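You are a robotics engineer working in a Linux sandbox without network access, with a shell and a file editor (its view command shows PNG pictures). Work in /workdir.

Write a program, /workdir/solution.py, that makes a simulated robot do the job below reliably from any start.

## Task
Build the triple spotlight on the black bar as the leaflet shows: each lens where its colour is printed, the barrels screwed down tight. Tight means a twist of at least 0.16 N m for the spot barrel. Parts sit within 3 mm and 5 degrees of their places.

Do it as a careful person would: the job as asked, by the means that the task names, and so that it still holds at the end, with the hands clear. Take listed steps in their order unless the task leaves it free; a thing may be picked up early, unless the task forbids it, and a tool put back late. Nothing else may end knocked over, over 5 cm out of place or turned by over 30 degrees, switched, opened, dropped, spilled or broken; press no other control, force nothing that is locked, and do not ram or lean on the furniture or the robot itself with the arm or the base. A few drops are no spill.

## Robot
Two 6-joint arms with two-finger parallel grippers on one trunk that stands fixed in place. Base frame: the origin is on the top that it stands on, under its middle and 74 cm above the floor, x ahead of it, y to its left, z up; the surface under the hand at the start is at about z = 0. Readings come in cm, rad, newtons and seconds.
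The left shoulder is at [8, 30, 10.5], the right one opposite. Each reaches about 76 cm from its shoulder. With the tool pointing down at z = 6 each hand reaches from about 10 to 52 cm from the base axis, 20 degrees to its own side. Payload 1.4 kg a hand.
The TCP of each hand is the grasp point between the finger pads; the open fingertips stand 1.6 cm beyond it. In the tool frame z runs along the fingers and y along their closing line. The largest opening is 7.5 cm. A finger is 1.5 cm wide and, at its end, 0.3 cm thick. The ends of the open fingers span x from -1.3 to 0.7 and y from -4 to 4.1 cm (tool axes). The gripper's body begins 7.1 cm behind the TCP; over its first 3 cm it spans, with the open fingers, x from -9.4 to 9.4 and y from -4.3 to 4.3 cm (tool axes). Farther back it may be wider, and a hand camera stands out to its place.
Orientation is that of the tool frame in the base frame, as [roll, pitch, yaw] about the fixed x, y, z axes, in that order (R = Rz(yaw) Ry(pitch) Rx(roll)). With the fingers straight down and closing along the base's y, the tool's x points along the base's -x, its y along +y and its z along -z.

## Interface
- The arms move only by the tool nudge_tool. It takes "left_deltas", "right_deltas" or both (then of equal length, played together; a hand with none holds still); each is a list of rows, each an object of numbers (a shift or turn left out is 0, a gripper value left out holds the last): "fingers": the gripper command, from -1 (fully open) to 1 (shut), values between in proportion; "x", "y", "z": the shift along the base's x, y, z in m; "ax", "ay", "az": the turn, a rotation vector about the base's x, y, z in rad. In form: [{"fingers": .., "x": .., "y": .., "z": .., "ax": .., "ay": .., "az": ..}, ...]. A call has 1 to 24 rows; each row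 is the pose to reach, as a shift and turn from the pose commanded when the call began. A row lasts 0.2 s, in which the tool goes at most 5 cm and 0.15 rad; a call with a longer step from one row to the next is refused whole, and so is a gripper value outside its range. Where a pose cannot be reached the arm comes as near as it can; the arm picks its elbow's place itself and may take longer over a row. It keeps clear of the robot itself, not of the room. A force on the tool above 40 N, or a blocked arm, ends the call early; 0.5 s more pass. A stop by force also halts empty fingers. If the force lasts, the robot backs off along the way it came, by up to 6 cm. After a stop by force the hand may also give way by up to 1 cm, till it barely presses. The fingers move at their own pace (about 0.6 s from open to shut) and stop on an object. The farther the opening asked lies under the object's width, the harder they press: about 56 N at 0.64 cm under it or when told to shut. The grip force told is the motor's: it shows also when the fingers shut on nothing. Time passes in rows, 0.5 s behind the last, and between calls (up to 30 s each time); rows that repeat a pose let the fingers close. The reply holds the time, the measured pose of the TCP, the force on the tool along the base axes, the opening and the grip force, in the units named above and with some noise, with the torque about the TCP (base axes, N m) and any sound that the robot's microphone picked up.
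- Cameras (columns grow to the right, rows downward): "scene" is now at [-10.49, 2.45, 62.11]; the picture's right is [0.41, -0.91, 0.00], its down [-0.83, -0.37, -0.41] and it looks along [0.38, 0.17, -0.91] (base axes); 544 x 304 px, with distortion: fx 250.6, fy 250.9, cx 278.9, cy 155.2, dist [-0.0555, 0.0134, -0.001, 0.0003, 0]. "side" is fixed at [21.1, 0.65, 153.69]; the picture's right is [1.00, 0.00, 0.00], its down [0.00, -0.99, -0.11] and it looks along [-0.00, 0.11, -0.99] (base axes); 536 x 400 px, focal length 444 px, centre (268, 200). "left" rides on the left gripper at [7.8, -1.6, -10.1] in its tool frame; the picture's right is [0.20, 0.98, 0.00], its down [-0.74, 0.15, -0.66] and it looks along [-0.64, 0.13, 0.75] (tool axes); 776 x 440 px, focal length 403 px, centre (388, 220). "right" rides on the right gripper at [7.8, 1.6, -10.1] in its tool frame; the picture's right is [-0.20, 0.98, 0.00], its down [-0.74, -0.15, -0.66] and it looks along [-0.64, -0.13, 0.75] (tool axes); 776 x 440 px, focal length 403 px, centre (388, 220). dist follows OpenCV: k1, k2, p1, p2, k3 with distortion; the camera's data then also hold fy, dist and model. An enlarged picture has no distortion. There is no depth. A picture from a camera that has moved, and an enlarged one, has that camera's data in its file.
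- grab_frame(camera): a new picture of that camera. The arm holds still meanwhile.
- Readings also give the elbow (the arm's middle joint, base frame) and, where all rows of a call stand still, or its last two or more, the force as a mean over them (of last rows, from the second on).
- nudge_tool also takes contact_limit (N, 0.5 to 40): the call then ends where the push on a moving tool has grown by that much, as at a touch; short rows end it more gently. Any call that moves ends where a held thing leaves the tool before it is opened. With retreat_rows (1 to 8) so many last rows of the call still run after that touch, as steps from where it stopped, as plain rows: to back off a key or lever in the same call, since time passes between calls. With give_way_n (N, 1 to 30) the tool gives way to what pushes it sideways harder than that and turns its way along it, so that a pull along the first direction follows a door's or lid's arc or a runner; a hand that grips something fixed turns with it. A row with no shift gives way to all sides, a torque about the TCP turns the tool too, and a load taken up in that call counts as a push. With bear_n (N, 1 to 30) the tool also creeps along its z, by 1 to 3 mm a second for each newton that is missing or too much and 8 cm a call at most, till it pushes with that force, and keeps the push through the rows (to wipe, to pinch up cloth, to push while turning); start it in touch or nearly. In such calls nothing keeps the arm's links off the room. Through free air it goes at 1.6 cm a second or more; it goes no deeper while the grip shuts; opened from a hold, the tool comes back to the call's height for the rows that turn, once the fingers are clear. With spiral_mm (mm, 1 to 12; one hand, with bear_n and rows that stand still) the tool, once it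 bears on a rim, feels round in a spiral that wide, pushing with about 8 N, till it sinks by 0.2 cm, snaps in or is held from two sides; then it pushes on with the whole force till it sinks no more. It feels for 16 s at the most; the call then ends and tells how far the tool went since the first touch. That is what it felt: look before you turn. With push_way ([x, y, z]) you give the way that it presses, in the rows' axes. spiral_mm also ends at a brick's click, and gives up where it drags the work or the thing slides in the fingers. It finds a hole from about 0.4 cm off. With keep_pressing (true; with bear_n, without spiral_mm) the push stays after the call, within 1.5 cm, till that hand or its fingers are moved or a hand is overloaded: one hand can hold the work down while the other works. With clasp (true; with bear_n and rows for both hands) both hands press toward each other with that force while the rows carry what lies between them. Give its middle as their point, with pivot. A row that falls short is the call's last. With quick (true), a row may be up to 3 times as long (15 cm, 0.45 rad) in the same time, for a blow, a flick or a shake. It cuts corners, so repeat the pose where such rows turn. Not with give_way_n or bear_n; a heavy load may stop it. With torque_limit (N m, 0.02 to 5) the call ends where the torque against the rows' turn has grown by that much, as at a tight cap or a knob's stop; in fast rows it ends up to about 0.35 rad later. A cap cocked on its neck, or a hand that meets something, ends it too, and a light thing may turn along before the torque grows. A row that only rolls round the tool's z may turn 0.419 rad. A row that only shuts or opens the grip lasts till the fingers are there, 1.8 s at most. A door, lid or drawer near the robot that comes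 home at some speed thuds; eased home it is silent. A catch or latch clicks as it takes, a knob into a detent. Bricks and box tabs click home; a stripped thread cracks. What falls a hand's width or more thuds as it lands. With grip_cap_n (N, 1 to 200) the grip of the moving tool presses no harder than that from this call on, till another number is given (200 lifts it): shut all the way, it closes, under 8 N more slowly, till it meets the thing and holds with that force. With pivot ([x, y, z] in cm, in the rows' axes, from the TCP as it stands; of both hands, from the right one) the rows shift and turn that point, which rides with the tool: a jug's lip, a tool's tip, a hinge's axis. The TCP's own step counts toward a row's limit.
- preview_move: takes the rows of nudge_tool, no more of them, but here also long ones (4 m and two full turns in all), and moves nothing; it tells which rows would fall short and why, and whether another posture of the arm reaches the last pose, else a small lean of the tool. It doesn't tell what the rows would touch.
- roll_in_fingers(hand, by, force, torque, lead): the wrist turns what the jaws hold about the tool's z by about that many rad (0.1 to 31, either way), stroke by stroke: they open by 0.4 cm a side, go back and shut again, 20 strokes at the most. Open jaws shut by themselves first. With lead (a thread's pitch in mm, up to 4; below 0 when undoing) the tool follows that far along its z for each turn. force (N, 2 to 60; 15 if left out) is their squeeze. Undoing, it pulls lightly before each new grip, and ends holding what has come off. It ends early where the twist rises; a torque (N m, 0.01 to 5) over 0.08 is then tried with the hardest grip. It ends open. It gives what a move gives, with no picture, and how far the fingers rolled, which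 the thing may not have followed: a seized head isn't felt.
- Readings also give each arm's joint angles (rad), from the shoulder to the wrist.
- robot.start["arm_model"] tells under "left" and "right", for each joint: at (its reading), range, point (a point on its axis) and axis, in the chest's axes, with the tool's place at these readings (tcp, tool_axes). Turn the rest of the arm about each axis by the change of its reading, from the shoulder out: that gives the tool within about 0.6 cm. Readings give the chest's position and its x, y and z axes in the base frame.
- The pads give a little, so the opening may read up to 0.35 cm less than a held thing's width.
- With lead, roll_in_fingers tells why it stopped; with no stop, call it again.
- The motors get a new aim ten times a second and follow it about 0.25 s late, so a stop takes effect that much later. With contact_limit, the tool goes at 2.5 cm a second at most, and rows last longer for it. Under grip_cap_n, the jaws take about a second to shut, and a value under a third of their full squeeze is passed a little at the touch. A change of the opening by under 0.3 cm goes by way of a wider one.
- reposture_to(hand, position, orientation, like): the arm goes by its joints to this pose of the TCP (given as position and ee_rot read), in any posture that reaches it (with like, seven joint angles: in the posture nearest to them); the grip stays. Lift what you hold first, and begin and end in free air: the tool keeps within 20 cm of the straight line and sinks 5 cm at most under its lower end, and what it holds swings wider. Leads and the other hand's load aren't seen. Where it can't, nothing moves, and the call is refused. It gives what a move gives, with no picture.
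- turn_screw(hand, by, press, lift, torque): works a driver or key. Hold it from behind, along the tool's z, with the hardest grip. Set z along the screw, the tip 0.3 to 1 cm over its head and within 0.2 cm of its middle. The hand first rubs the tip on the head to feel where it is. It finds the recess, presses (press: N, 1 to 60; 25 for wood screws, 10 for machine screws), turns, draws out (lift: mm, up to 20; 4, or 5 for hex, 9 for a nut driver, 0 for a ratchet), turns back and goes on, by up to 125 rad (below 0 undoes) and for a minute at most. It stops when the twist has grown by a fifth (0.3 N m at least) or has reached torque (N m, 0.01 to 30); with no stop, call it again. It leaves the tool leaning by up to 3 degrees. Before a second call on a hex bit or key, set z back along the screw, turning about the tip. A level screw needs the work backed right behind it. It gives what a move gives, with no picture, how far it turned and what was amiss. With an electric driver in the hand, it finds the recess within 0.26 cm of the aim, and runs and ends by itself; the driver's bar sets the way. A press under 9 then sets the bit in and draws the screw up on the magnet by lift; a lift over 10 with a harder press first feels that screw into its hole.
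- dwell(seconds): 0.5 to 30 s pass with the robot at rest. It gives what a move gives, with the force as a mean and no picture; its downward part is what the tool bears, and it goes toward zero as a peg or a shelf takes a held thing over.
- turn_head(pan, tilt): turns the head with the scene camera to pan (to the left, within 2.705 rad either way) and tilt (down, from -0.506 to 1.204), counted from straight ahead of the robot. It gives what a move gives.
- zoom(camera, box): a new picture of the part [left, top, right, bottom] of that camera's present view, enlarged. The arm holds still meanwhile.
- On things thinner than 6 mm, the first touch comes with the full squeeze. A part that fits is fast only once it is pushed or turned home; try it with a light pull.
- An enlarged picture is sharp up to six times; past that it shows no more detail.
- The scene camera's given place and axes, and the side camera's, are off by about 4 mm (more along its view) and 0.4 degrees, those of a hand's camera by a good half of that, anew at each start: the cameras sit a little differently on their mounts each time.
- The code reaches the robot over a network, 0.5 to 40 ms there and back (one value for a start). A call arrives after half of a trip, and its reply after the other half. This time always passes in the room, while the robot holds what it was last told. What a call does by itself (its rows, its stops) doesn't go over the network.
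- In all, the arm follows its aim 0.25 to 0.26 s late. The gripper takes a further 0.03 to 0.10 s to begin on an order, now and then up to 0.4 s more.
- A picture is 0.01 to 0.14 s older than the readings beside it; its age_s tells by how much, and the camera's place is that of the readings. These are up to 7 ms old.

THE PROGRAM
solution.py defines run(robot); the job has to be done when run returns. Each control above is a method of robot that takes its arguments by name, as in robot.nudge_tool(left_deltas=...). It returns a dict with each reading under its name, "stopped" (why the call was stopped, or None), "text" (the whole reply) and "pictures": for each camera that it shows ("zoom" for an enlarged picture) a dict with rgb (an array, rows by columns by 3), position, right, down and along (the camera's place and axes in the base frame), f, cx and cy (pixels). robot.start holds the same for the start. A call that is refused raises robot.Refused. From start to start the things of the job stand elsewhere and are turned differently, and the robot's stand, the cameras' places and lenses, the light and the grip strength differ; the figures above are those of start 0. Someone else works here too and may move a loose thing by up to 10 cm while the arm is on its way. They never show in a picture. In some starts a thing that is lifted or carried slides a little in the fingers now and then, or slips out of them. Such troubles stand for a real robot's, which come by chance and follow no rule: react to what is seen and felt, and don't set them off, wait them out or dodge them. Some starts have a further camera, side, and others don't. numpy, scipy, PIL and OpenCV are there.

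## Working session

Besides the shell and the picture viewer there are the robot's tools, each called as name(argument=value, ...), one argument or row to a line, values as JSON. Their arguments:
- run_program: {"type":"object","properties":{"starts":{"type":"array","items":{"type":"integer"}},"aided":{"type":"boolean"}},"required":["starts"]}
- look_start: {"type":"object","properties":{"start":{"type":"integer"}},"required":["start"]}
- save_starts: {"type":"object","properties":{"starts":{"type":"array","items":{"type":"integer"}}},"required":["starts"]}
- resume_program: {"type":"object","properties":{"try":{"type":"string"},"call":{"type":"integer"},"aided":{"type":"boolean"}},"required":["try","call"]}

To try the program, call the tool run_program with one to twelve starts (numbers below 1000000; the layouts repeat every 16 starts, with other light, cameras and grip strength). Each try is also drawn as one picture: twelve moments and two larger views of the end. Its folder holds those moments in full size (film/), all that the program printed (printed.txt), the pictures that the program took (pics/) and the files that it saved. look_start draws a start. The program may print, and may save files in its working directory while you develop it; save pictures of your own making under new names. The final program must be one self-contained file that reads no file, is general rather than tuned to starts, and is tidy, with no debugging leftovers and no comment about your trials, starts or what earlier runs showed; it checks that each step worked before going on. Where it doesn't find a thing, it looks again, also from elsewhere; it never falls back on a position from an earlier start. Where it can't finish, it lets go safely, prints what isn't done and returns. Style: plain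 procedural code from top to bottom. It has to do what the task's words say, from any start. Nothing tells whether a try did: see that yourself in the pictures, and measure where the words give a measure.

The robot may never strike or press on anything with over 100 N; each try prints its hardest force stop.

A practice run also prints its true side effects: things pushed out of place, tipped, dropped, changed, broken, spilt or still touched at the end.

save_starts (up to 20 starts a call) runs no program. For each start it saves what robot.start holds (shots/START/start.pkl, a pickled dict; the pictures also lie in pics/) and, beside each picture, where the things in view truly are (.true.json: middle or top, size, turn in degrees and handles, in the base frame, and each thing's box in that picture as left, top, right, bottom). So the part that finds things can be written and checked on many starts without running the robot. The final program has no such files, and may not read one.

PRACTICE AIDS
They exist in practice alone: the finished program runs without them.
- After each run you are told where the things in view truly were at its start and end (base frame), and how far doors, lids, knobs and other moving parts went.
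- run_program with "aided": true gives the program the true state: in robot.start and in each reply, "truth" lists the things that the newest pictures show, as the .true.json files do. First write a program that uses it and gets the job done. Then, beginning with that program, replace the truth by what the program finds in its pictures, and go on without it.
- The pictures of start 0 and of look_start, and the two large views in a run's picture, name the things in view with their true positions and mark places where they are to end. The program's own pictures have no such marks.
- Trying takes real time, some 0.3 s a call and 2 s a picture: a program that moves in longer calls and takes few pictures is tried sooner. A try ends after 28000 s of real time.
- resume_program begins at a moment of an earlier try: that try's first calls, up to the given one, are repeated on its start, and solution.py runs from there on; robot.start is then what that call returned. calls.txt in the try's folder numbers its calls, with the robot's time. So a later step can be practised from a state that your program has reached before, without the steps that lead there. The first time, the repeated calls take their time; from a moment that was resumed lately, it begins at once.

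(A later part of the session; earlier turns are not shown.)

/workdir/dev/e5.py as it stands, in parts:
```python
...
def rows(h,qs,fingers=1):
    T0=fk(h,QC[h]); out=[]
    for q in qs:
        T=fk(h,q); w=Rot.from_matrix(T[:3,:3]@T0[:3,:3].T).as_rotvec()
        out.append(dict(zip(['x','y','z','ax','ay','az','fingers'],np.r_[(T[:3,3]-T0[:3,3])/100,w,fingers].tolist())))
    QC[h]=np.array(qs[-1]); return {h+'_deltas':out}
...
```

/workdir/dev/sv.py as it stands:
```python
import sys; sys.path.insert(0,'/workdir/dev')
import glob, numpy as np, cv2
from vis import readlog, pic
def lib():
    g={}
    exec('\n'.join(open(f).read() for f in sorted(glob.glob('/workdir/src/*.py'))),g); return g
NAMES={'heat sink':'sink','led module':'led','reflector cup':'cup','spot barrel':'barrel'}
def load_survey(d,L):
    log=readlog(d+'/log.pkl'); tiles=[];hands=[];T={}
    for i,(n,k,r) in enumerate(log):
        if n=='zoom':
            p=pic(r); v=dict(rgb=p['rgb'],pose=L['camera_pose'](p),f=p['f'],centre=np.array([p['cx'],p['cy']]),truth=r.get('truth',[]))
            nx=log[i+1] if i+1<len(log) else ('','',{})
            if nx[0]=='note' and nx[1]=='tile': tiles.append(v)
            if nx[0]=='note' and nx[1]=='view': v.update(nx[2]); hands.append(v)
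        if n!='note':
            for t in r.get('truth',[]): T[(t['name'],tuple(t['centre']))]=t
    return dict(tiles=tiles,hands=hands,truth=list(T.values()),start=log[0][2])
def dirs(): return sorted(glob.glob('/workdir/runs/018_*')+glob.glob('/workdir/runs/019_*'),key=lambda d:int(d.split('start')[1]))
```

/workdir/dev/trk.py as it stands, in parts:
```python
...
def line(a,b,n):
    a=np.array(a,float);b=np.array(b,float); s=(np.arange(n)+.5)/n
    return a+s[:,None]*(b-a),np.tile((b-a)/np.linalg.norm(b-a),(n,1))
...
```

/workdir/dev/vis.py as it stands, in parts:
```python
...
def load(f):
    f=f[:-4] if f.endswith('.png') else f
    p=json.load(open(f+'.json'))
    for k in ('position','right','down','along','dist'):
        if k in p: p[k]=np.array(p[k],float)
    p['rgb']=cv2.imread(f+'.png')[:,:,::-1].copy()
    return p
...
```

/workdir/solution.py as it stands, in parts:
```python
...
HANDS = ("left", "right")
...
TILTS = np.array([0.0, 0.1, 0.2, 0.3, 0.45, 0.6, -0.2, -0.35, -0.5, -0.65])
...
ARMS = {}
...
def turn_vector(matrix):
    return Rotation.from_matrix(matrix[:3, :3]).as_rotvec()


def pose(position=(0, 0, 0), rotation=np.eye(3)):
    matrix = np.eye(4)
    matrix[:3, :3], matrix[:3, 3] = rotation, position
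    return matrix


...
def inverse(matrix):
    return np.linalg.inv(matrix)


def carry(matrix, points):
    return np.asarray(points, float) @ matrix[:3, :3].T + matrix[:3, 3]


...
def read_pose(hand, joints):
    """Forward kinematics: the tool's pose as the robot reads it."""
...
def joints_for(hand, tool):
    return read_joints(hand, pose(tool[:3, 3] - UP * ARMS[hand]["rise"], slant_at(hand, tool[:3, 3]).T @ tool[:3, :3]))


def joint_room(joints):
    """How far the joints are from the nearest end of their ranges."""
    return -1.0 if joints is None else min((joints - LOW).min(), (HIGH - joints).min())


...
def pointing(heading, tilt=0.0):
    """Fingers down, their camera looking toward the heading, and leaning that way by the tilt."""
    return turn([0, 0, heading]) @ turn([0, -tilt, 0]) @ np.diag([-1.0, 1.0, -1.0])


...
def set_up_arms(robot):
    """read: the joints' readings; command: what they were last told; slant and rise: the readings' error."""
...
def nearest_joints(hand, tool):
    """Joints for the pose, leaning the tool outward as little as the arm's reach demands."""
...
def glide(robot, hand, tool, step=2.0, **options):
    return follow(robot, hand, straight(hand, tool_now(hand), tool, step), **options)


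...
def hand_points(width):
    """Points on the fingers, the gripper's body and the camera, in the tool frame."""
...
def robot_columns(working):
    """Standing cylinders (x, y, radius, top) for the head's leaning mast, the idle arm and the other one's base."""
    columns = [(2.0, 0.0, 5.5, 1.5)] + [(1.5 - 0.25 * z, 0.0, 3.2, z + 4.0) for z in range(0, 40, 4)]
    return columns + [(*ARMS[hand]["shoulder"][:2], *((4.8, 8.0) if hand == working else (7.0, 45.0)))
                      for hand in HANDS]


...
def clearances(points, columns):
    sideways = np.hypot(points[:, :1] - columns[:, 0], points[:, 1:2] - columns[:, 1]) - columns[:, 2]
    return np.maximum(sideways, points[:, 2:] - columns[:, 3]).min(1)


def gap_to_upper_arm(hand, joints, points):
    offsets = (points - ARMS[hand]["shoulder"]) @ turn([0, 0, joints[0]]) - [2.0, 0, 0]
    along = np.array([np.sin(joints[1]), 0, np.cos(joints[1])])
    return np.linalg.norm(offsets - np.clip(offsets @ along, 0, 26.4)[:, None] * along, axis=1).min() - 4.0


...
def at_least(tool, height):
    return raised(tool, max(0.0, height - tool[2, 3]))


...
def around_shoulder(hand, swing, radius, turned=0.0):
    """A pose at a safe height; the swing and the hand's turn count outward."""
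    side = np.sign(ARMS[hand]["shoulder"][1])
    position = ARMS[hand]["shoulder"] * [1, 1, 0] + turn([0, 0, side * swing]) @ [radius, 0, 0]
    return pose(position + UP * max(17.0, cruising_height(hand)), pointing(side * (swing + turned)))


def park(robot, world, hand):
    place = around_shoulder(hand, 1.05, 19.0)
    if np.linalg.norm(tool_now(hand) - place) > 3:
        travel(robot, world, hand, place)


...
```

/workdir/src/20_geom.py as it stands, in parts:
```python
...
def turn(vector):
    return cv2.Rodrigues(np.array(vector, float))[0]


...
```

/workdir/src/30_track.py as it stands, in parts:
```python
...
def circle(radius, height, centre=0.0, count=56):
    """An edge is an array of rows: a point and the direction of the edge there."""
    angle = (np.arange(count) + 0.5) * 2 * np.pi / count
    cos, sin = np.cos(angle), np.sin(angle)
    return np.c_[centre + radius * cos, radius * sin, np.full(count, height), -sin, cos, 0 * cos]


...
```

View /tmp/m.png

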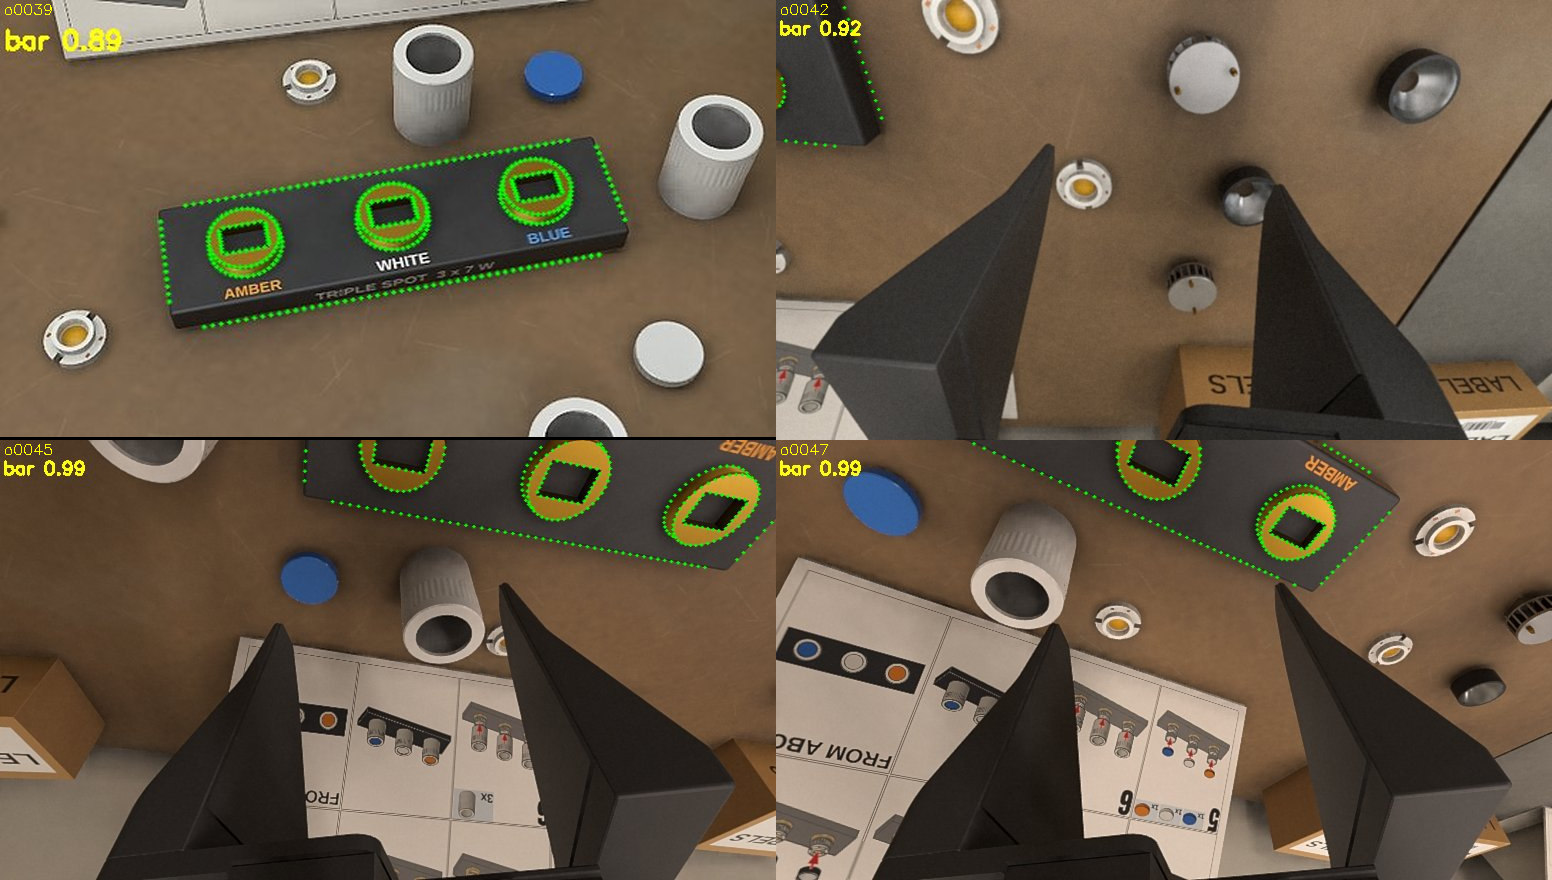

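```bash
cd /workdir; cat > dev/x7.py <<'E'
def run(robot):
    import pickle, os
    set_up_arms(robot)
    world = dict(loose=[], bar=None, colours=None, stacks=[[], [], []], tight=[False] * 3, setbacks=0, overhang=np.full((1, 1), -10, np.float32))
    for hand in HANDS: glide(robot, hand, around_shoulder(hand, 0.0, 22.0), 3.0)
    for hand in HANDS: park(robot, world, hand)
    rng = np.random.default_rng(int(robot.start['left_position'][0] * 1000) + int(abs(robot.start['right_position'][1]) * 77777))
    out = []
    while len(out) < 600:
        hand = HANDS[rng.integers(2)]; side = 1 if hand == 'left' else -1
        p = np.array([rng.uniform(-6, 32), side * rng.uniform(-38, 56), rng.choice([1.6, 2.5, 5.7, 9, 14.5])])
        tool = pose(p, pointing(rng.uniform(0, 6.283), rng.choice(TILTS, p=[.55,.1,.1,.05,.02,.02,.06,.04,.03,.03])))
        j = joints_for(hand, tool)
        if joint_room(j) < 0.05: continue
        pts = carry(tool, hand_points(6.5))
        gap = min(clearances(pts, np.array(robot_columns(hand))).min(), gap_to_upper_arm(hand, j, pts))
        if not -2.5 < gap < 8: continue
        origin = read_pose(hand, ARMS[hand]['command']); rows = []
        try: j1 = nearest_joints(hand, at_least(tool, 15))
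        except Setback: continue
        mid = nearest_joints(hand, around_shoulder(hand, side * j[0], 30))
        for q in list(np.linspace(ARMS[hand]['command'], mid, 4)[1:]) + list(np.linspace(mid, j1, 5)[1:]) + [j]:
            t = read_pose(hand, q)
            v = np.r_[(t - origin)[:3, 3] / 100, turn_vector(t @ inverse(origin)), 1 - 6.5 / 3.75]
            rows.append(dict(zip(("x", "y", "z", "ax", "ay", "az", "fingers"), v.tolist())))
        try: r = robot.preview_move(**{hand + '_deltas': rows})
        except robot.Refused as e: r = dict(text='REFUSED %s' % e)
        out.append((hand, tool, j, gap, r['text'], {k: v for k, v in r.items() if k not in ('text', 'pictures')} if len(out) < 3 else None))
    pickle.dump((out, {h: ARMS[h] for h in HANDS}), open('pv.pkl', 'wb'))
E
cat src/*.py dev/x7.py > solution.py; cat /tmp/replay.log | grep runs
```

```text
(no output)
```

run_program(
  starts=[49,50,51,52,53,54],
  aided=true,
)

```text
start 49: the program ran to its end; ended at 28 s after 604 calls; force stops 0; side effects: none; picture: runs/023_start49/film.png
truly, at the start (base frame, cm): ceiling bar middle [26.9, -1.8, 1.7], turned -92.0 degrees; heat sink middle [39.0, 4.7, 1.8], turned -116.0 degrees; led module middle [45.0, 37.8, 0.6], turned -84.0 degrees; reflector cup middle [37.6, -11.0, 1.2], turned 57.0 degrees; amber lens middle [35.5, -49.4, 0.6], turned 76.0 degrees; heat sink middle [50.0, 16.0, 1.8], turned 132.0 degrees; led module middle [17.6, 18.9, 0.6], turned 16.0 degrees; reflector cup middle [35.8, 42.3, 1.2], turned -127.0 degrees; white lens middle [15.2, -38.7, 0.6], turned 10.0 degrees; heat sink middle [23.4, 33.8, 1.8], turned -26.0 degrees; led module middle [16.8, -3.7, 0.6], turned 50.0 degrees; reflector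 cup middle [34.1, 25.6, 1.2], turned 116.0 degrees; blue lens middle [35.2, -24.4, 0.6], turned 4.0 degrees; spot barrel middle [48.6, -55.5, 3.5], turned -153.0 degrees; spot barrel middle [5.7, -51.2, 3.5], turned -179.0 degrees; spot barrel middle [37.1, -38.3, 3.5], turned 122.0 degrees
truly, at the end (base frame, cm): ceiling bar middle [26.9, -1.8, 1.7], turned -92.0 degrees; heat sink middle [39.0, 4.7, 1.8], turned -116.0 degrees; led module middle [45.0, 37.8, 0.6], turned -84.0 degrees; reflector cup middle [37.6, -11.0, 1.2], turned 57.0 degrees; amber lens middle [35.5, -49.4, 0.6], turned 76.0 degrees; heat sink middle [50.0, 16.0, 1.8], turned 132.0 degrees; led module middle [17.6, 18.9, 0.6], turned 16.0 degrees; reflector cup middle [35.8, 42.3, 1.2], turned -127.0 degrees; white lens middle [15.2, -38.7, 0.6], turned 10.0 degrees; heat sink middle [23.4, 33.8, 1.8], turned -26.0 degrees; led module middle [16.8, -3.7, 0.6], turned 50.0 degrees; reflector cup middle [34.1, 25.6, 1.2], turned 116.0 degrees; blue lens middle [35.2, -24.4, 0.6], turned 4.0 degrees; spot barrel middle [48.6, -55.5, 3.5], turned -153.0 degrees; spot barrel middle [5.7, -51.2, 3.5], turned -179.0 degrees; spot barrel middle [37.1, -38.3, 3.5], turned 122.0 degrees

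start 50: the program ran to its end; ended at 34 s after 604 calls; force stops 0; side effects: none; picture: runs/023_start50/film.png
truly, at the start (base frame, cm): ceiling bar middle [38.9, 0.9, 1.7], turned 67.0 degrees; heat sink middle [25.1, 34.8, 1.8], turned 173.0 degrees; led module middle [46.4, 41.6, 0.6], turned 156.0 degrees; reflector cup middle [34.5, 47.2, 1.2], turned 93.0 degrees; amber lens middle [29.7, -25.5, 0.6], turned 163.0 degrees; heat sink middle [17.9, 34.4, 1.8], turned 153.0 degrees; led module middle [35.0, 39.6, 0.6], turned -14.0 degrees; reflector cup middle [34.7, 25.2, 1.2], turned -96.0 degrees; white lens middle [21.5, -24.6, 0.6], turned 24.0 degrees; heat sink middle [26.1, 43.4, 1.8], turned -49.0 degrees; led module middle [17.1, 16.7, 0.6], turned -167.0 degrees; reflector cup middle [43.5, 22.8, 1.2], turned 164.0 degrees; blue lens middle [45.2, -23.4, 0.6], turned 59.0 degrees; spot barrel middle [41.3, -31.1, 3.5], turned 173.0 degrees; spot barrel middle [14.9, -12.3, 3.5], turned 96.0 degrees; spot barrel middle [47.1, -47.6, 3.5], turned -21.0 degrees
truly, at the end (base frame, cm): ceiling bar middle [38.9, 0.9, 1.7], turned 67.0 degrees; heat sink middle [25.1, 34.8, 1.8], turned 173.0 degrees; led module middle [46.4, 41.6, 0.6], turned 156.0 degrees; reflector cup middle [34.5, 47.2, 1.2], turned 93.0 degrees; amber lens middle [29.7, -25.5, 0.6], turned 163.0 degrees; heat sink middle [17.9, 34.4, 1.8], turned 153.0 degrees; led module middle [35.0, 39.6, 0.6], turned -14.0 degrees; reflector cup middle [34.7, 25.2, 1.2], turned -96.0 degrees; white lens middle [21.5, -24.6, 0.6], turned 24.0 degrees; heat sink middle [26.1, 43.4, 1.8], turned -49.0 degrees; led module middle [17.1, 16.7, 0.6], turned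 -167.0 degrees; reflector cup middle [43.5, 22.8, 1.2], turned 164.0 degrees; blue lens middle [45.2, -23.4, 0.6], turned 59.0 degrees; spot barrel middle [41.3, -31.1, 3.5], turned 173.0 degrees; spot barrel middle [14.9, -12.3, 3.5], turned 96.0 degrees; spot barrel middle [47.1, -47.6, 3.5], turned -21.0 degrees

start 51: the program ran to its end; ended at 37 s after 604 calls; force stops 0; side effects: none; picture: runs/023_start51/film.png
truly, at the start (base frame, cm): ceiling bar middle [31.8, -17.9, 1.7], turned -89.0 degrees; heat sink middle [6.5, -13.0, 1.8], turned -29.0 degrees; led module middle [24.5, 8.3, 0.6], turned 17.0 degrees; reflector cup middle [41.0, 29.8, 1.2], turned 169.0 degrees; amber lens middle [48.1, -49.0, 0.6], turned 98.0 degrees; heat sink middle [40.8, 7.0, 1.8], turned 167.0 degrees; led module middle [42.7, -11.9, 0.6], turned 92.0 degrees; reflector cup middle [51.6, 13.9, 1.2], turned -32.0 degrees; white lens middle [26.2, -40.3, 0.6], turned 80.0 degrees; heat sink middle [15.3, -4.2, 1.8], turned -92.0 degrees; led module middle [36.1, 13.8, 0.6], turned -61.0 degrees; reflector cup middle [29.5, 25.7, 1.2], turned -28.0 degrees; blue lens middle [41.1, -32.6, 0.6], turned 67.0 degrees; spot barrel middle [14.7, -16.7, 3.5], turned 77.0 degrees; spot barrel middle [13.1, -51.0, 3.5], turned -15.0 degrees; spot barrel middle [42.0, -22.2, 3.5], turned 15.0 degrees
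truly, at the end (base frame, cm): ceiling bar middle [31.8, -17.9, 1.7], turned -89.0 degrees; heat sink middle [6.5, -13.0, 1.8], turned -29.0 degrees; led module middle [24.5, 8.3, 0.6], turned 17.0 degrees; reflector cup middle [41.0, 29.8, 1.2], turned 169.0 degrees; amber lens middle [48.1, -49.0, 0.6], turned 98.0 degrees; heat sink middle [40.8, 7.0, 1.8], turned 167.0 degrees; led module middle [42.7, -11.9, 0.6], turned 92.0 degrees; reflector cup middle [51.6, 13.9, 1.2], turned -32.0 degrees; white lens middle [26.2, -40.3, 0.6], turned 80.0 degrees; heat sink middle [15.3, -4.2, 1.8], turned -92.0 degrees; led module middle [36.1, 13.8, 0.6], turned -61.0 degrees; reflector cup middle [29.5, 25.7, 1.2], turned -28.0 degrees; blue lens middle [41.1, -32.6, 0.6], turned 67.0 degrees; spot barrel middle [14.7, -16.7, 3.5], turned 77.0 degrees; spot barrel middle [13.1, -51.0, 3.5], turned -15.0 degrees; spot barrel middle [42.0, -22.2, 3.5], turned 15.0 degrees

start 52: the program ran to its end; ended at 30 s after 604 calls; force stops 0; side effects: none; picture: runs/023_start52/film.png
truly, at the start (base frame, cm): ceiling bar middle [33.8, -17.4, 1.7], turned -93.0 degrees; heat sink middle [43.1, 11.0, 1.8], turned 95.0 degrees; led module middle [22.8, -2.5, 0.6], turned 17.0 degrees; reflector cup middle [20.1, -13.8, 1.2], turned -3.0 degrees; amber lens middle [34.7, -45.6, 0.6], turned -158.0 degrees; heat sink middle [49.8, 16.7, 1.8], turned -77.0 degrees; led module middle [5.4, 15.0, 0.6], turned 12.0 degrees; reflector cup middle [33.6, 22.3, 1.2], turned -114.0 degrees; white lens middle [52.2, -46.3, 0.6], turned 67.0 degrees; heat sink middle [35.8, 13.4, 1.8], turned 14.0 degrees; led module middle [41.1, 2.7, 0.6], turned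 -54.0 degrees; reflector cup middle [14.3, 13.7, 1.2], turned -157.0 degrees; blue lens middle [12.5, -16.5, 0.6], turned 86.0 degrees; spot barrel middle [45.7, -13.5, 3.5], turned 94.0 degrees; spot barrel middle [29.9, -58.6, 3.5], turned -1.0 degrees; spot barrel middle [44.5, -33.5, 3.5], turned -17.0 degrees
truly, at the end (base frame, cm): ceiling bar middle [33.8, -17.4, 1.7], turned -93.0 degrees; heat sink middle [43.1, 11.0, 1.8], turned 95.0 degrees; led module middle [22.8, -2.5, 0.6], turned 17.0 degrees; reflector cup middle [20.1, -13.8, 1.2], turned -3.0 degrees; amber lens middle [34.7, -45.6, 0.6], turned -158.0 degrees; heat sink middle [49.8, 16.7, 1.8], turned -77.0 degrees; led module middle [5.4, 15.0, 0.6], turned 12.0 degrees; reflector cup middle [33.6, 22.3, 1.2], turned -114.0 degrees; white lens middle [52.2, -46.3, 0.6], turned 67.0 degrees; heat sink middle [35.8, 13.4, 1.8], turned 14.0 degrees; led module middle [41.1, 2.7, 0.6], turned -54.0 degrees; reflector cup middle [14.3, 13.7, 1.2], turned -157.0 degrees; blue lens middle [12.5, -16.5, 0.6], turned 86.0 degrees; spot barrel middle [45.7, -13.5, 3.5], turned 94.0 degrees; spot barrel middle [29.9, -58.6, 3.5], turned -1.0 degrees; spot barrel middle [44.5, -33.5, 3.5], turned -17.0 degrees

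start 53: the program ran to its end; ended at 20 s after 604 calls; force stops 0; side effects: none; picture: runs/023_start53/film.png
truly, at the start (base frame, cm): ceiling bar middle [31.0, -16.5, 1.7], turned -91.0 degrees; heat sink middle [41.6, -11.3, 1.8], turned -74.0 degrees; led module middle [45.4, -3.0, 0.6], turned -77.0 degrees; reflector cup middle [34.2, 11.7, 1.2], turned 152.0 degrees; amber lens middle [42.4, -28.2, 0.6], turned -45.0 degrees; heat sink middle [39.9, 23.4, 1.8], turned 8.0 degrees; led module middle [22.2, 4.1, 0.6], turned 103.0 degrees; reflector cup middle [13.1, -8.3, 1.2], turned 93.0 degrees; white lens middle [37.0, -39.2, 0.6], turned 144.0 degrees; heat sink middle [50.9, 16.4, 1.8], turned -23.0 degrees; led module middle [29.5, 3.0, 0.6], turned 11.0 degrees; reflector cup middle [30.4, 25.1, 1.2], turned -30.0 degrees; blue lens middle [24.3, -65.9, 0.6], turned -162.0 degrees; spot barrel middle [46.5, -43.1, 3.5], turned -155.0 degrees; spot barrel middle [35.7, -59.4, 3.5], turned 96.0 degrees; spot barrel middle [21.0, -40.3, 3.5], turned -104.0 degrees
truly, at the end (base frame, cm): ceiling bar middle [31.0, -16.5, 1.7], turned -91.0 degrees; heat sink middle [41.6, -11.3, 1.8], turned -74.0 degrees; led module middle [45.4, -3.0, 0.6], turned -77.0 degrees; reflector cup middle [34.2, 11.7, 1.2], turned 152.0 degrees; amber lens middle [42.4, -28.2, 0.6], turned -45.0 degrees; heat sink middle [39.9, 23.4, 1.8], turned 8.0 degrees; led module middle [22.2, 4.1, 0.6], turned 103.0 degrees; reflector cup middle [13.1, -8.3, 1.2], turned 93.0 degrees; white lens middle [37.0, -39.2, 0.6], turned 144.0 degrees; heat sink middle [50.9, 16.4, 1.8], turned -23.0 degrees; led module middle [29.5, 3.0, 0.6], turned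 11.0 degrees; reflector cup middle [30.4, 25.1, 1.2], turned -30.0 degrees; blue lens middle [24.3, -65.9, 0.6], turned -162.0 degrees; spot barrel middle [46.5, -43.1, 3.5], turned -155.0 degrees; spot barrel middle [35.7, -59.4, 3.5], turned 96.0 degrees; spot barrel middle [21.0, -40.3, 3.5], turned -104.0 degrees

start 54: the program ran to its end; ended at 31 s after 604 calls; force stops 0; side effects: none; picture: runs/023_start54/film.png
truly, at the start (base frame, cm): ceiling bar middle [31.5, -6.5, 1.7], turned -90.0 degrees; heat sink middle [47.9, 29.6, 1.8], turned -146.0 degrees; led module middle [19.2, -13.1, 0.6], turned 128.0 degrees; amber lens middle [16.9, -22.1, 0.6], turned 2.0 degrees; heat sink middle [19.6, -3.9, 1.8], turned 161.0 degrees; led module middle [42.4, 1.0, 0.6], turned 0.0 degrees; reflector cup middle [27.8, 17.8, 1.2], turned -165.0 degrees; white lens middle [39.5, -40.6, 0.6], turned -40.0 degrees; heat sink middle [28.1, 25.4, 1.8], turned 160.0 degrees; led module middle [14.3, 15.2, 0.6], turned 17.0 degrees; reflector cup middle [16.6, 27.6, 1.2], turned -133.0 degrees; blue lens middle [30.1, -40.1, 0.6], turned -145.0 degrees; spot barrel middle [41.7, -9.9, 3.5], turned -107.0 degrees; spot barrel middle [32.3, -30.0, 3.5], turned -27.0 degrees; spot barrel middle [40.7, -27.4, 3.5], turned 1.0 degrees; supply carton middle [64.5, 39.5, 4.5], turned -93.0 degrees
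truly, at the end (base frame, cm): ceiling bar middle [31.5, -6.5, 1.7], turned -90.0 degrees; heat sink middle [47.9, 29.6, 1.8], turned -146.0 degrees; led module middle [19.2, -13.1, 0.6], turned 128.0 degrees; reflector cup middle [25.3, 44.0, 1.2], turned 74.0 degrees; amber lens middle [16.9, -22.1, 0.6], turned 2.0 degrees; heat sink middle [19.6, -3.9, 1.8], turned 161.0 degrees; led module middle [42.4, 1.0, 0.6], turned 0.0 degrees; reflector cup middle [27.8, 17.8, 1.2], turned -165.0 degrees; white lens middle [39.5, -40.6, 0.6], turned -40.0 degrees; heat sink middle [28.1, 25.4, 1.8], turned 160.0 degrees; led module middle [14.3, 15.2, 0.6], turned 17.0 degrees; reflector cup middle [16.6, 27.6, 1.2], turned -133.0 degrees; blue lens middle [30.1, -40.1, 0.6], turned -145.0 degrees; spot barrel middle [41.7, -9.9, 3.5], turned -107.0 degrees; spot barrel middle [32.3, -30.0, 3.5], turned -27.0 degrees; spot barrel middle [40.7, -27.4, 3.5], turned 1.0 degrees
```

```bash
cd /workdir; cat /tmp/replay.log | grep runs; python3 - <<'E'
import pickle,glob,re,collections,numpy as np
out=[]
for f in sorted(glob.glob('runs/023_*/pv.pkl')):
    o,A=pickle.load(open(f,'rb')); out+=o; print({h:A[h]['shoulder'].round(1) for h in A})
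print(out[0][5]); 
for o in out[:8]: print(round(o[3],1),o[4][:400])
print(collections.Counter(re.sub(r'[\d.]+','#',m) for o in out for m in re.findall(r'row \d+: ([^;]*)',o[4])).most_common(12))
E
```

```text
runs/022_start49 calls 908 of 909 box mismatches 0 views 257 cpu 139
runs/022_start50 calls 910 of 911 box mismatches 0 views 243 cpu 149
runs/022_start51 calls 889 of 890 box mismatches 0 views 274 cpu 140
runs/022_start52 calls 833 of 834 box mismatches 0 views 263 cpu 145
runs/022_start53 calls 789 of 790 box mismatches 0 views 253 cpu 119
runs/022_start54 calls 1283 of 1284 box mismatches 0 views 346 cpu 196
{'left': array([ 6. , 30. , 10.5]), 'right': array([  6. , -30. ,  10.5])}
{'left': array([ 6. , 30. , 10.5]), 'right': array([  6. , -30. ,  10.5])}
{'left': array([ 6. , 30. , 10.5]), 'right': array([  6. , -30. ,  10.5])}
{'left': array([ 6. , 30. , 10.5]), 'right': array([  6. , -30. ,  10.5])}
{'left': array([ 6. , 30. , 10.5]), 'right': array([  6. , -30. ,  10.5])}
{'left': array([ 6. , 30. , 10.5]), 'right': array([  6. , -30. ,  10.5])}
{'stopped': None, 'right hand would fall short': "row 8 (row 8: the arm would meet the robot's body; short by 12.1 cm and 0.192 rad; no clear posture reaches the last pose from here; it does with the tool turned by [-0.07, 0.524, -0.052] rad about the base axes)", 'truth': [{'name': 'ceiling bar', 'centre': [26.9, -1.8, 1.7], 'size': [31.0, 8.5, 3.4], 'yaw': -92.0, 'tilt': 0, 'foot_top_z': [0.0, 3.4]}, {'name': 'heat sink', 'centre': [39.0, 4.7, 1.8], 'size': [4.2, 4.2, 3.6], 'yaw': -116.0, 'tilt': 0, 'foot_top_z': [0.0, 3.6]}, {'name': 'led module', 'centre': [45.0, 37.8, 0.6], 'size': [4.0, 4.0, 1.2], 'yaw': -84.0, 'tilt': 0, 'foot_top_z': [0.0, 1.2]}, {'name': 'reflector cup', 'centre': [37.6, -11.0, 1.2], 'size':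 [4.4, 4.4, 2.3], 'yaw': 57.0, 'tilt': 0, 'foot_top_z': [0.0, 2.3]}, {'name': 'amber lens', 'centre': [35.5, -49.4, 0.6], 'size': [4.4, 4.4, 1.2], 'yaw': 76.0, 'tilt': 0, 'foot_top_z': [0.0, 1.2]}, {'name': 'heat sink', 'centre': [50.0, 16.0, 1.8], 'size': [4.2, 4.2, 3.6], 'yaw': 132.0, 'tilt': 0, 'foot_top_z': [0.0, 3.6]}, {'name': 'led module', 'centre': [17.6, 18.9, 0.6], 'size': [4.0, 4.0, 1.2], 'yaw': 16.0, 'tilt': 0, 'foot_top_z': [0.0, 1.2]}, {'name': 'reflector cup', 'centre': [35.8, 42.3, 1.2], 'size': [4.4, 4.4, 2.3], 'yaw': -127.0, 'tilt': 0, 'foot_top_z': [0.0, 2.3]}, {'name': 'white lens', 'centre': [15.2, -38.7, 0.6], 'size': [4.4, 4.4, 1.2], 'yaw': 10.0, 'tilt': 0, 'foot_top_z': [0.0, 1.2]}, {'name': 'heat sink', 'centre': [23.4, 33.8, 1.8], 'size': [4.2, 4.2, 3.6], 'yaw': -26.0, 'tilt': 0, 'foot_top_z': [0.0, 3.6]}, {'name': 'led module', 'centre': [16.8, -3.7, 0.6], 'size': [4.0, 4.0, 1.2], 'yaw': 50.0, 'tilt': 0, 'foot_top_z': [0.0, 1.2]}, {'name': 'reflector cup', 'centre': [34.1, 25.6, 1.2], 'size': [4.4, 4.4, 2.3], 'yaw': 116.0, 'tilt': 0, 'foot_top_z': [0.0, 2.3]}, {'name': 'blue lens', 'centre': [35.2, -24.4, 0.6], 'size': [4.4, 4.4, 1.2], 'yaw': 4.0, 'tilt': 0, 'foot_top_z': [0.0, 1.2]}, {'name': 'spot barrel', 'centre': [48.6, -55.5, 3.5], 'size': [5.6, 5.6, 7.0], 'yaw': -153.0, 'tilt': 0, 'foot_top_z': [0.0, 7.0]}, {'name': 'spot barrel', 'centre': [5.7, -51.2, 3.5], 'size': [5.6, 5.6, 7.0], 'yaw': -179.0, 'tilt': 0, 'foot_top_z': [0.0, 7.0]}, {'name': 'spot barrel', 'centre': [37.1, -38.3, 3.5], 'size': [5.6, 5.6, 7.0], 'yaw': 122.0, 'tilt': 0, 'foot_top_z': [0.0, 7.0]}]}
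0.1 right hand would fall short: row 8 (row 8: the arm would meet the robot's body; short by 12.1 cm and 0.192 rad; no clear posture reaches the last pose from here; it does with the tool turned by [-0.07, 0.524, -0.052] rad about the base axes)
-1.1 left hand would fall short: row 4, 5, 6, 7, 8 (row 4: the arm would meet the robot's body; short by 5.0 cm and 0.454 rad; no clear posture reaches the last pose from here; it does with the tool turned by [-0.262, -0.454, 0.07] rad about the base axes)
-1.4 right hand would fall short: row 8 (row 8: the arm would meet the robot's body; short by 2.4 cm and 0.0 rad; no clear posture reaches the last pose from here; it does with the tool turned by [0.0, 0.262, 0.0] rad about the base axes)
8.0 every row is in reach
0.8 right hand would fall short: row 3, 4, 5, 6, 7, 8 (row 3: the arm would meet the robot's body; short by 11.1 cm and 0.419 rad; another posture of the arm reaches the last pose)
4.8 every row is in reach
-0.9 left hand would fall short: row 8 (row 8: the arm would meet the robot's body; short by 9.9 cm and 0.0 rad; no clear posture reaches the last pose from here; it does with the tool turned by [0.07, -0.209, -0.14] rad about the base axes)
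7.1 every row is in reach
[("the arm would meet the robot's body", 1023), ('joint # at its end (# is at the shoulder)', 349), ('joint #, # at its end (# is at the shoulder)', 206), ('the arm would meet the other arm', 18)]
```

```bash
cd /workdir; cat > dev/pv.py <<'E'
import pickle,glob,re,collections,numpy as np,sys
sys.path.insert(0,'/workdir/dev')
from sv import lib
L=lib(); out=[]
for f in sorted(glob.glob('/workdir/runs/023_*/pv.pkl')):
    o,A=pickle.load(open(f,'rb')); out+=o
L['ARMS'].update(A)
data=[]
for hand,tool,j,gap,text,_ in out:
    if text.startswith('every'): data.append((hand,tool,j,gap,0,0.))
    else:
        m=re.match(r".*short: row 8 \(row 8: the arm would meet the (robot's body|other arm); short by ([\d.]+)",text)
        if m: data.append((hand,tool,j,gap,1,float(m.group(2))))
        elif 'row 8' not in text and ', 8 (' not in text and 'REF' not in text: data.append((hand,tool,j,gap,0,0.))
if __name__=='__main__':
    g=np.array([d[3] for d in data]); b=np.array([d[4] for d in data])
    print(len(data),b.sum())
    for lo in np.arange(-2.5,8,0.5): m=(g>=lo)&(g<lo+.5); print(lo,m.sum(),b[m].sum())
    for d in sorted([d for d in data if d[4] and d[3]>1.5],key=lambda d:-d[3])[:45]:
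        hand,tool,j=d[:3]; pts=L['carry'](tool,L['hand_points'](6.5)); cols=np.array(L['robot_columns'](hand))
        own=cols[-2:][[0 if hand=='left' else 1]]
        print(hand[0],tool[:3,3].round(1),'j',j.round(2),'mast %.1f own %.1f upper %.1f short %.1f'%(L['clearances'](pts,cols[:-2]).min(),L['clearances'](pts,own).min(),L['gap_to_upper_arm'](hand,j,pts),d[5]))
E
python3 dev/pv.py
```

```text
2574 440
-2.5 55 38
-2.0 52 39
-1.5 59 41
-1.0 67 46
-0.5 110 58
0.0 105 43
0.5 115 43
1.0 134 40
1.5 127 12
2.0 121 23
2.5 152 11
3.0 145 13
3.5 143 9
4.0 139 11
4.5 145 8
5.0 153 3
5.5 134 0
6.0 133 2
6.5 158 0
7.0 172 0
7.5 155 0
l [13.3 50.5  2.5] j [ 1.9  -0.19  2.68  0.63  0.65 -1.59] mast 35.5 own 6.2 upper 6.5 short 4.7
l [ 6.2 46.6  1.6] j [ 0.81  0.09  2.5   0.94 -0.53  0.89] mast 35.2 own 6.1 upper 6.6 short 1.4
r [  6.5 -45.5   1.6] j [-1.3  -0.29  2.52  0.92 -0.   -0.99] mast 34.3 own 5.5 upper 5.2 short 2.3
r [  0.7 -43.9   1.6] j [-1.55 -0.16  2.47  0.96  0.15 -0.81] mast 31.2 own 5.3 upper 5.1 short 3.9
l [ 6.7 45.7  2.5] j [ 1.78 -0.33  2.5   0.97 -0.   -1.13] mast 35.0 own 5.5 upper 5.0 short 1.7
l [ 2.9 45.4  1.6] j [ 1.56 -0.25  2.49  0.9  -0.    0.82] mast 31.4 own 5.5 upper 4.8 short 1.3
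l [ 8.  14.6  1.6] j [-1.29 -0.36  2.54  0.91 -0.09 -1.09] mast 4.8 own 5.2 upper 5.0 short 3.6
l [-0.6 44.3  1.6] j [ 2.28 -0.37  2.57  0.94 -0.   -1.39] mast 29.7 own 5.2 upper 4.8 short 0.6
l [10.1 15.6  1.6] j [-1.04 -0.33  2.54  0.93 -0.   -1.03] mast 7.1 own 4.9 upper 4.7 short 2.5
r [ 12.3 -45.    2.5] j [-1.45 -0.37  2.53  0.98 -0.    1.45] mast 35.1 own 5.5 upper 4.7 short 0.5
r [  5.6 -14.8   5.7] j [ 1.22 -0.22  2.34  1.15 -0.15  0.81] mast 5.6 own 5.7 upper 4.6 short 1.9
l [ 6.  13.9  2.5] j [-1.3  -0.38  2.53  0.99 -0.   -1.46] mast 4.6 own 5.4 upper 4.5 short 2.6
l [12.3 43.8  1.6] j [ 1.43 -0.38  2.57  0.95 -0.   -1.34] mast 34.1 own 4.8 upper 4.5 short 1.9
r [  7.7 -45.    1.6] j [-1.39 -0.42  2.57  0.96 -0.2  -1.41] mast 34.4 own 4.8 upper 4.4 short 4.9
l [ 9.7 15.7  1.6] j [-1.15 -0.4   2.57  0.93 -0.09 -1.15] mast 6.8 own 4.4 upper 4.4 short 5.7
r [ -3.  -42.2   1.6] j [-2.15 -0.43  2.58  0.88 -0.16 -0.96] mast 25.5 own 4.9 upper 4.3 short 0.4
r [ -0.1 -44.7   2.5] j [-1.69 -0.39  2.54  0.99 -0.   -1.47] mast 33.8 own 5.1 upper 4.2 short 1.8
l [ 9.3 43.   1.6] j [ 0.81 -0.08  2.48  1.01 -0.23  0.7 ] mast 33.2 own 4.3 upper 4.3 short 6.5
l [ 9.1 44.2  2.5] j [ 1.79 -0.24  2.5   1.    0.16 -0.94] mast 34.1 own 4.6 upper 4.2 short 5.2
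r [  2.3 -44.    1.6] j [-1.54 -0.39  2.58  0.95 -0.   -1.2 ] mast 33.0 own 4.2 upper 4.2 short 6.0
r [  9.  -15.8   1.6] j [ 1.11 -0.33  2.54  0.93 -0.    0.95] mast 6.4 own 4.5 upper 4.2 short 5.7
l [-0.5 42.8  1.6] j [ 1.79 -0.35  2.55  0.94 -0.    0.98] mast 28.9 own 4.4 upper 4.1 short 4.5
r [  4.6 -14.3   1.6] j [ 1.38 -0.38  2.57  0.95 -0.    1.44] mast 4.0 own 5.1 upper 4.6 short 4.8
r [  6.9 -14.6   2.5] j [ 1.22 -0.4   2.55  1.   -0.    1.41] mast 5.4 own 4.9 upper 4.0 short 4.8
l [ 4.  14.4  2.5] j [-1.49 -0.27  2.47  0.95 -0.   -0.85] mast 3.9 own 5.8 upper 5.1 short 1.9
r [ 11.4 -43.6   2.5] j [-1.13 -0.46  2.56  0.98 -0.19 -1.24] mast 33.6 own 4.2 upper 3.9 short 0.9
r [ 12.2 -43.2   2.5] j [-1.42 -0.41  2.55  1.   -0.    1.23] mast 33.5 own 4.3 upper 3.8 short 3.3
l [12.8 17.5  5.7] j [-1.29 -0.37  2.4   1.12 -0.    0.77] mast 8.7 own 4.9 upper 3.7 short 0.3
r [  5.7 -43.9   5.7] j [-2.15  0.16  2.24  1.31 -0.34  0.48] mast 34.4 own 5.4 upper 3.7 short 2.8
r [ 11.  -44.4   2.5] j [-1.42 -0.43  2.55  1.02  0.1   1.53] mast 34.1 own 4.6 upper 3.7 short 2.3
l [-0.8 42.2  1.6] j [ 2.15 -0.48  2.6   0.96 -0.19 -1.26] mast 29.7 own 3.6 upper 3.8 short 2.2
r [  8.6 -47.5   1.6] j [-2.01 -0.37  2.68  0.83 -0.35  1.58] mast 31.9 own 3.5 upper 4.5 short 3.6
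r [  7.  -44.7   1.6] j [-1.71 -0.28  2.51  0.91 -0.    0.75] mast 32.2 own 4.0 upper 3.5 short 4.2
l [ 9.3 15.5  2.5] j [-1.05 -0.43  2.56  1.01 -0.   -1.43] mast 5.9 own 4.2 upper 3.4 short 5.2
l [ 6.7 44.   2.5] j [ 1.22 -0.42  2.56  1.01 -0.    1.18] mast 33.3 own 3.8 upper 3.5 short 5.1
r [  4.9 -44.1   2.5] j [-1.5  -0.42  2.54  0.95 -0.08 -0.87] mast 30.1 own 4.0 upper 3.4 short 5.1
l [10.2 46.1  1.6] j [ 1.47 -0.37  2.55  0.99 -0.1  -1.84] mast 33.1 own 4.1 upper 3.3 short 1.3
r [  3.8 -13.4   1.6] j [ 1.44 -0.31  2.53  0.92 -0.    1.39] mast 3.3 own 6.3 upper 5.8 short 1.4
l [ 4.  47.8  1.6] j [ 0.96 -0.32  2.72  0.78 -0.5   1.48] mast 32.3 own 3.2 upper 4.1 short 4.0
l [ 2.7 44.1  1.6] j [ 2.11 -0.45  2.61  0.98 -0.   -1.49] mast 29.6 own 3.6 upper 3.2 short 6.1
l [ 4.  15.   5.7] j [-1.41 -0.47  2.45  1.16 -0.   -1.48] mast 5.6 own 4.3 upper 3.1 short 1.9
r [  9.  -16.8   2.5] j [ 1.09 -0.39  2.54  0.99 -0.    0.91] mast 7.3 own 3.7 upper 3.1 short 4.9
l [ 2.5 43.2  1.6] j [ 1.75 -0.5   2.61  1.    0.2   1.46] mast 32.1 own 3.3 upper 3.1 short 6.2
l [5.1 9.9 5.7] j [-1.01 -0.55  2.66  0.88  0.48 -1.88] mast 3.1 own 3.4 upper 3.2 short 0.3
r [  7.3 -15.8   1.6] j [ 1.27 -0.3   2.53  0.92 -0.    0.73] mast 5.4 own 3.6 upper 3.1 short 5.7
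```

```bash
cd /workdir/dev; cat > pv2.py <<'E'
from pv import *
import itertools
from scipy.optimize import differential_evolution
carry=L['carry']; turn=L['turn']; ARMS=L['ARMS']
y=np.array([d[4] for d in data]); 
base=L['hand_points'](6.5)
mast=np.array([L['clearances'](carry(d[1],base),np.array(L['robot_columns'](d[0]))[:-2]).min() for d in data])
other=np.array([L['clearances'](carry(d[1],base),np.array(L['robot_columns'](d[0]))[-2:][[1 if d[0]=='left' else 0]]).min() for d in data])
own=np.array([min(L['gap_to_upper_arm'](d[0],d[2],carry(d[1],base)),L['clearances'](carry(d[1],base),np.array(L['robot_columns'](d[0]))[-2:][[0 if d[0]=='left' else 1]]).min()) for d in data])
for name,g,rest in (('mast',mast,np.minimum(own,other)),('other',other,np.minimum(own,mast))):
    print(name,[(lo,int(((g>=lo)&(g<lo+1)&(rest>6)).sum()),int(y[(g>=lo)&(g<lo+1)&(rest>6)].sum())) for lo in range(-3,8)])
keep=(mast>3)&(other>3)
D=[d for d,k in zip(data,keep) if k]; y=y[keep]
T=np.array([L['pose']((0,0,0),turn([0,0,-d[2][0]]))@L['pose'](-ARMS[d[0]]['shoulder']*[1,1,0])@d[1] for d in D])
J=np.array([d[2] for d in D])
def gaps(p):
    W,z0,x0,x1,R,top,off,U=p
    pts=np.vstack([base,np.array(list(itertools.product((x0,x1),(-W,-W/2,0,W/2,W),(z0,z0-3,z0-6))))])
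    P=pts@T[:,:3,:3].transpose(0,2,1)+T[:,None,:3,3]
    g1=np.maximum(np.hypot(P[...,0]-off,P[...,1])-R,P[...,2]-top).min(1)
    o=P-[2,0,10.5]; al=np.c_[np.sin(J[:,1]),0*J[:,1],np.cos(J[:,1])]
    t=np.clip((o*al[:,None]).sum(2),0,26.4); g2=np.linalg.norm(o-t[...,None]*al[:,None],axis=2).min(1)-U
    return np.minimum(g1,g2)
def loss(p):
    g=gaps(p); return np.mean(np.logaddexp(0,np.where(y,g,-g)*1.5))
r=differential_evolution(loss,[(4,10),(-10,-6),(-10,-4),(-4,2),(3,10),(4,18),(-1,4),(2,7)],maxiter=25,popsize=8,seed=0,polish=False)
print(r.x.round(1),r.fun); g=gaps(r.x)
print([(lo,int(((g>=lo)&(g<lo+1)).sum()),int(y[(g>=lo)&(g<lo+1)].sum())) for lo in range(-4,8)])
E
python3 pv2.py; grep runs /tmp/replay.log | tail -4
```

```text
mast [(-3, 22, 14), (-2, 45, 32), (-1, 56, 19), (0, 48, 1), (1, 63, 0), (2, 61, 0), (3, 75, 0), (4, 70, 0), (5, 68, 0), (6, 71, 0), (7, 74, 0)]
other [(-3, 2, 0), (-2, 2, 2), (-1, 9, 4), (0, 6, 2), (1, 6, 0), (2, 10, 1), (3, 11, 0), (4, 12, 0), (5, 15, 0), (6, 16, 0), (7, 19, 0)]
[ 8.7 -6.  -5.7  1.6  7.   4.7  2.9  3.2] 0.1576803058971953
[(-4, 16, 16), (-3, 36, 36), (-2, 118, 104), (-1, 157, 96), (0, 145, 55), (1, 223, 30), (2, 269, 1), (3, 180, 0), (4, 161, 0), (5, 173, 0), (6, 149, 0), (7, 98, 0)]
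runs/022_start57 calls 1332 of 1333 box mismatches 0 views 358 cpu 200
runs/022_start59 calls 744 of 745 box mismatches 0 views 208 cpu 126
runs/022_start63 calls 243 of 244 box mismatches 0 views 20 cpu 48
runs/022_start61 calls 462 of 463 box mismatches 0 views 151 cpu 91
```

```bash
cd /workdir/dev; cat > pv3.py <<'E'
exec(open('pv2.py').read().split('def gaps')[0].replace("print(name","0 and print(name"))
im=np.full((700,1400,3),255,np.uint8); import cv2
for t,j,f in zip(T,J,y):
    c=carry(t,(-4.4,0,-10)); r=np.hypot(c[0],c[1])
    k=0 if t[2,3]<4 else 1
    if abs(t[2,2])>0.97: cv2.circle(im,(int(350+700*k+j[5]*160),int(700-r*20)),4,(0,0,255) if f else (0,160,0),-1)
for r in range(5,35,5): cv2.line(im,(0,700-r*20),(1400,700-r*20),(200,200,200)); cv2.putText(im,str(r),(2,698-r*20),0,.5,(0,0,0))
cv2.imwrite('/tmp/m.png',im)
E
python3 pv3.py
```

```text
(no output)
```

View /tmp/m.png

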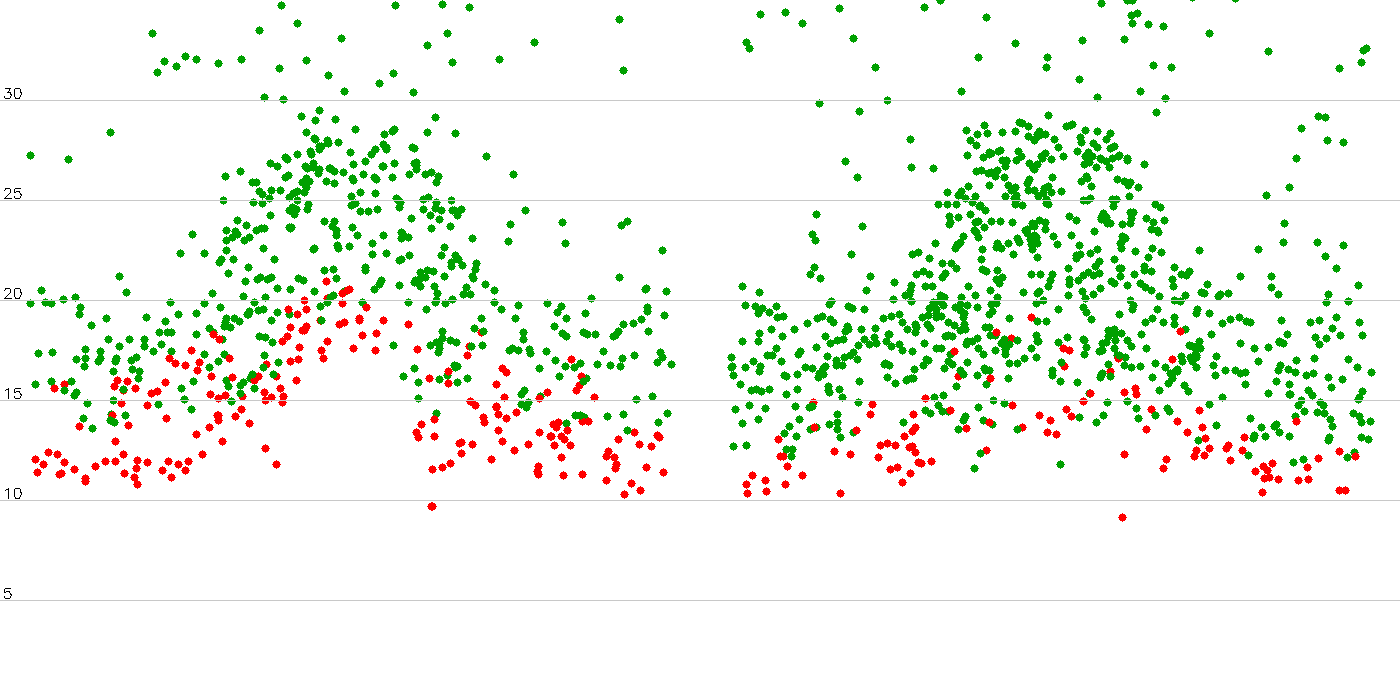

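```bash
cd /workdir/dev; cat > pv4.py <<'E'
exec(open('pv2.py').read().split('def gaps')[0].replace("print(name","0 and print(name"))
W=np.array([L['pose'](-ARMS[d[0]]['shoulder']*[1,1,0])@d[1] for d in D])
PW=base@W[:,:3,:3].transpose(0,2,1)+W[:,None,:3,3]
P=base@T[:,:3,:3].transpose(0,2,1)+T[:,None,:3,3]
o=P-[2,0,10.5]; al=np.c_[np.sin(J[:,1]),0*J[:,1],np.cos(J[:,1])]
t=np.clip((o*al[:,None]).sum(2),0,26.4); GU=np.linalg.norm(o-t[...,None]*al[:,None],axis=2).min(1)
def col(x,yy,R,top): return np.maximum(np.hypot(PW[...,0]-x,PW[...,1]-yy)-R,PW[...,2]-top).min(1)
def gaps(p):
    x,dy,r,top,R,TOP,U=p
    return np.min([col(x,dy,r,top),col(x,-dy,r,top),col(0,0,R,TOP),GU-U],0)
def loss(p):
    g=gaps(p); return np.mean(np.logaddexp(0,np.where(y,g,-g)*2))
r=differential_evolution(loss,[(-2,2),(3,12),(2,8),(0,9),(3,9),(4,18),(2,7)],maxiter=30,popsize=8,seed=0,polish=False)
print(r.x.round(1),r.fun); g=gaps(r.x)
print([(lo,int(((g>=lo)&(g<lo+1)).sum()),int(y[(g>=lo)&(g<lo+1)].sum())) for lo in range(-4,8)])
for i in np.flatnonzero((g>1)&(y>0)): print(W[i,:3,3].round(1),J[i].round(2),g[i].round(1),D[i][5])
E
python3 pv4.py
```

```text
[-0.5  6.2  5.4  5.7  7.5  8.9  3. ] 0.10858820341387422
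[(-4, 14, 14), (-3, 41, 41), (-2, 119, 108), (-1, 141, 114), (0, 207, 50), (1, 262, 4), (2, 181, 0), (3, 188, 0), (4, 212, 0), (5, 176, 0), (6, 111, 0), (7, 87, 0)]
[ 3.7 15.3  2.5] [ 1.37 -0.2   2.41  0.93 -0.   -0.14] 1.1 2.4
[ 9.7 11.1  5.7] [ 0.89 -0.28  2.34  1.09 -0.   -0.11] 1.1 0.7
[ 4.4 12.1  9. ] [ 1.55 -0.67  2.41  1.4  -0.   -1.9 ] 1.2 2.9
[ -5.6 -14.5   2.5] [-1.83 -0.22  2.43  0.93 -0.   -0.38] 1.1 1.3
```

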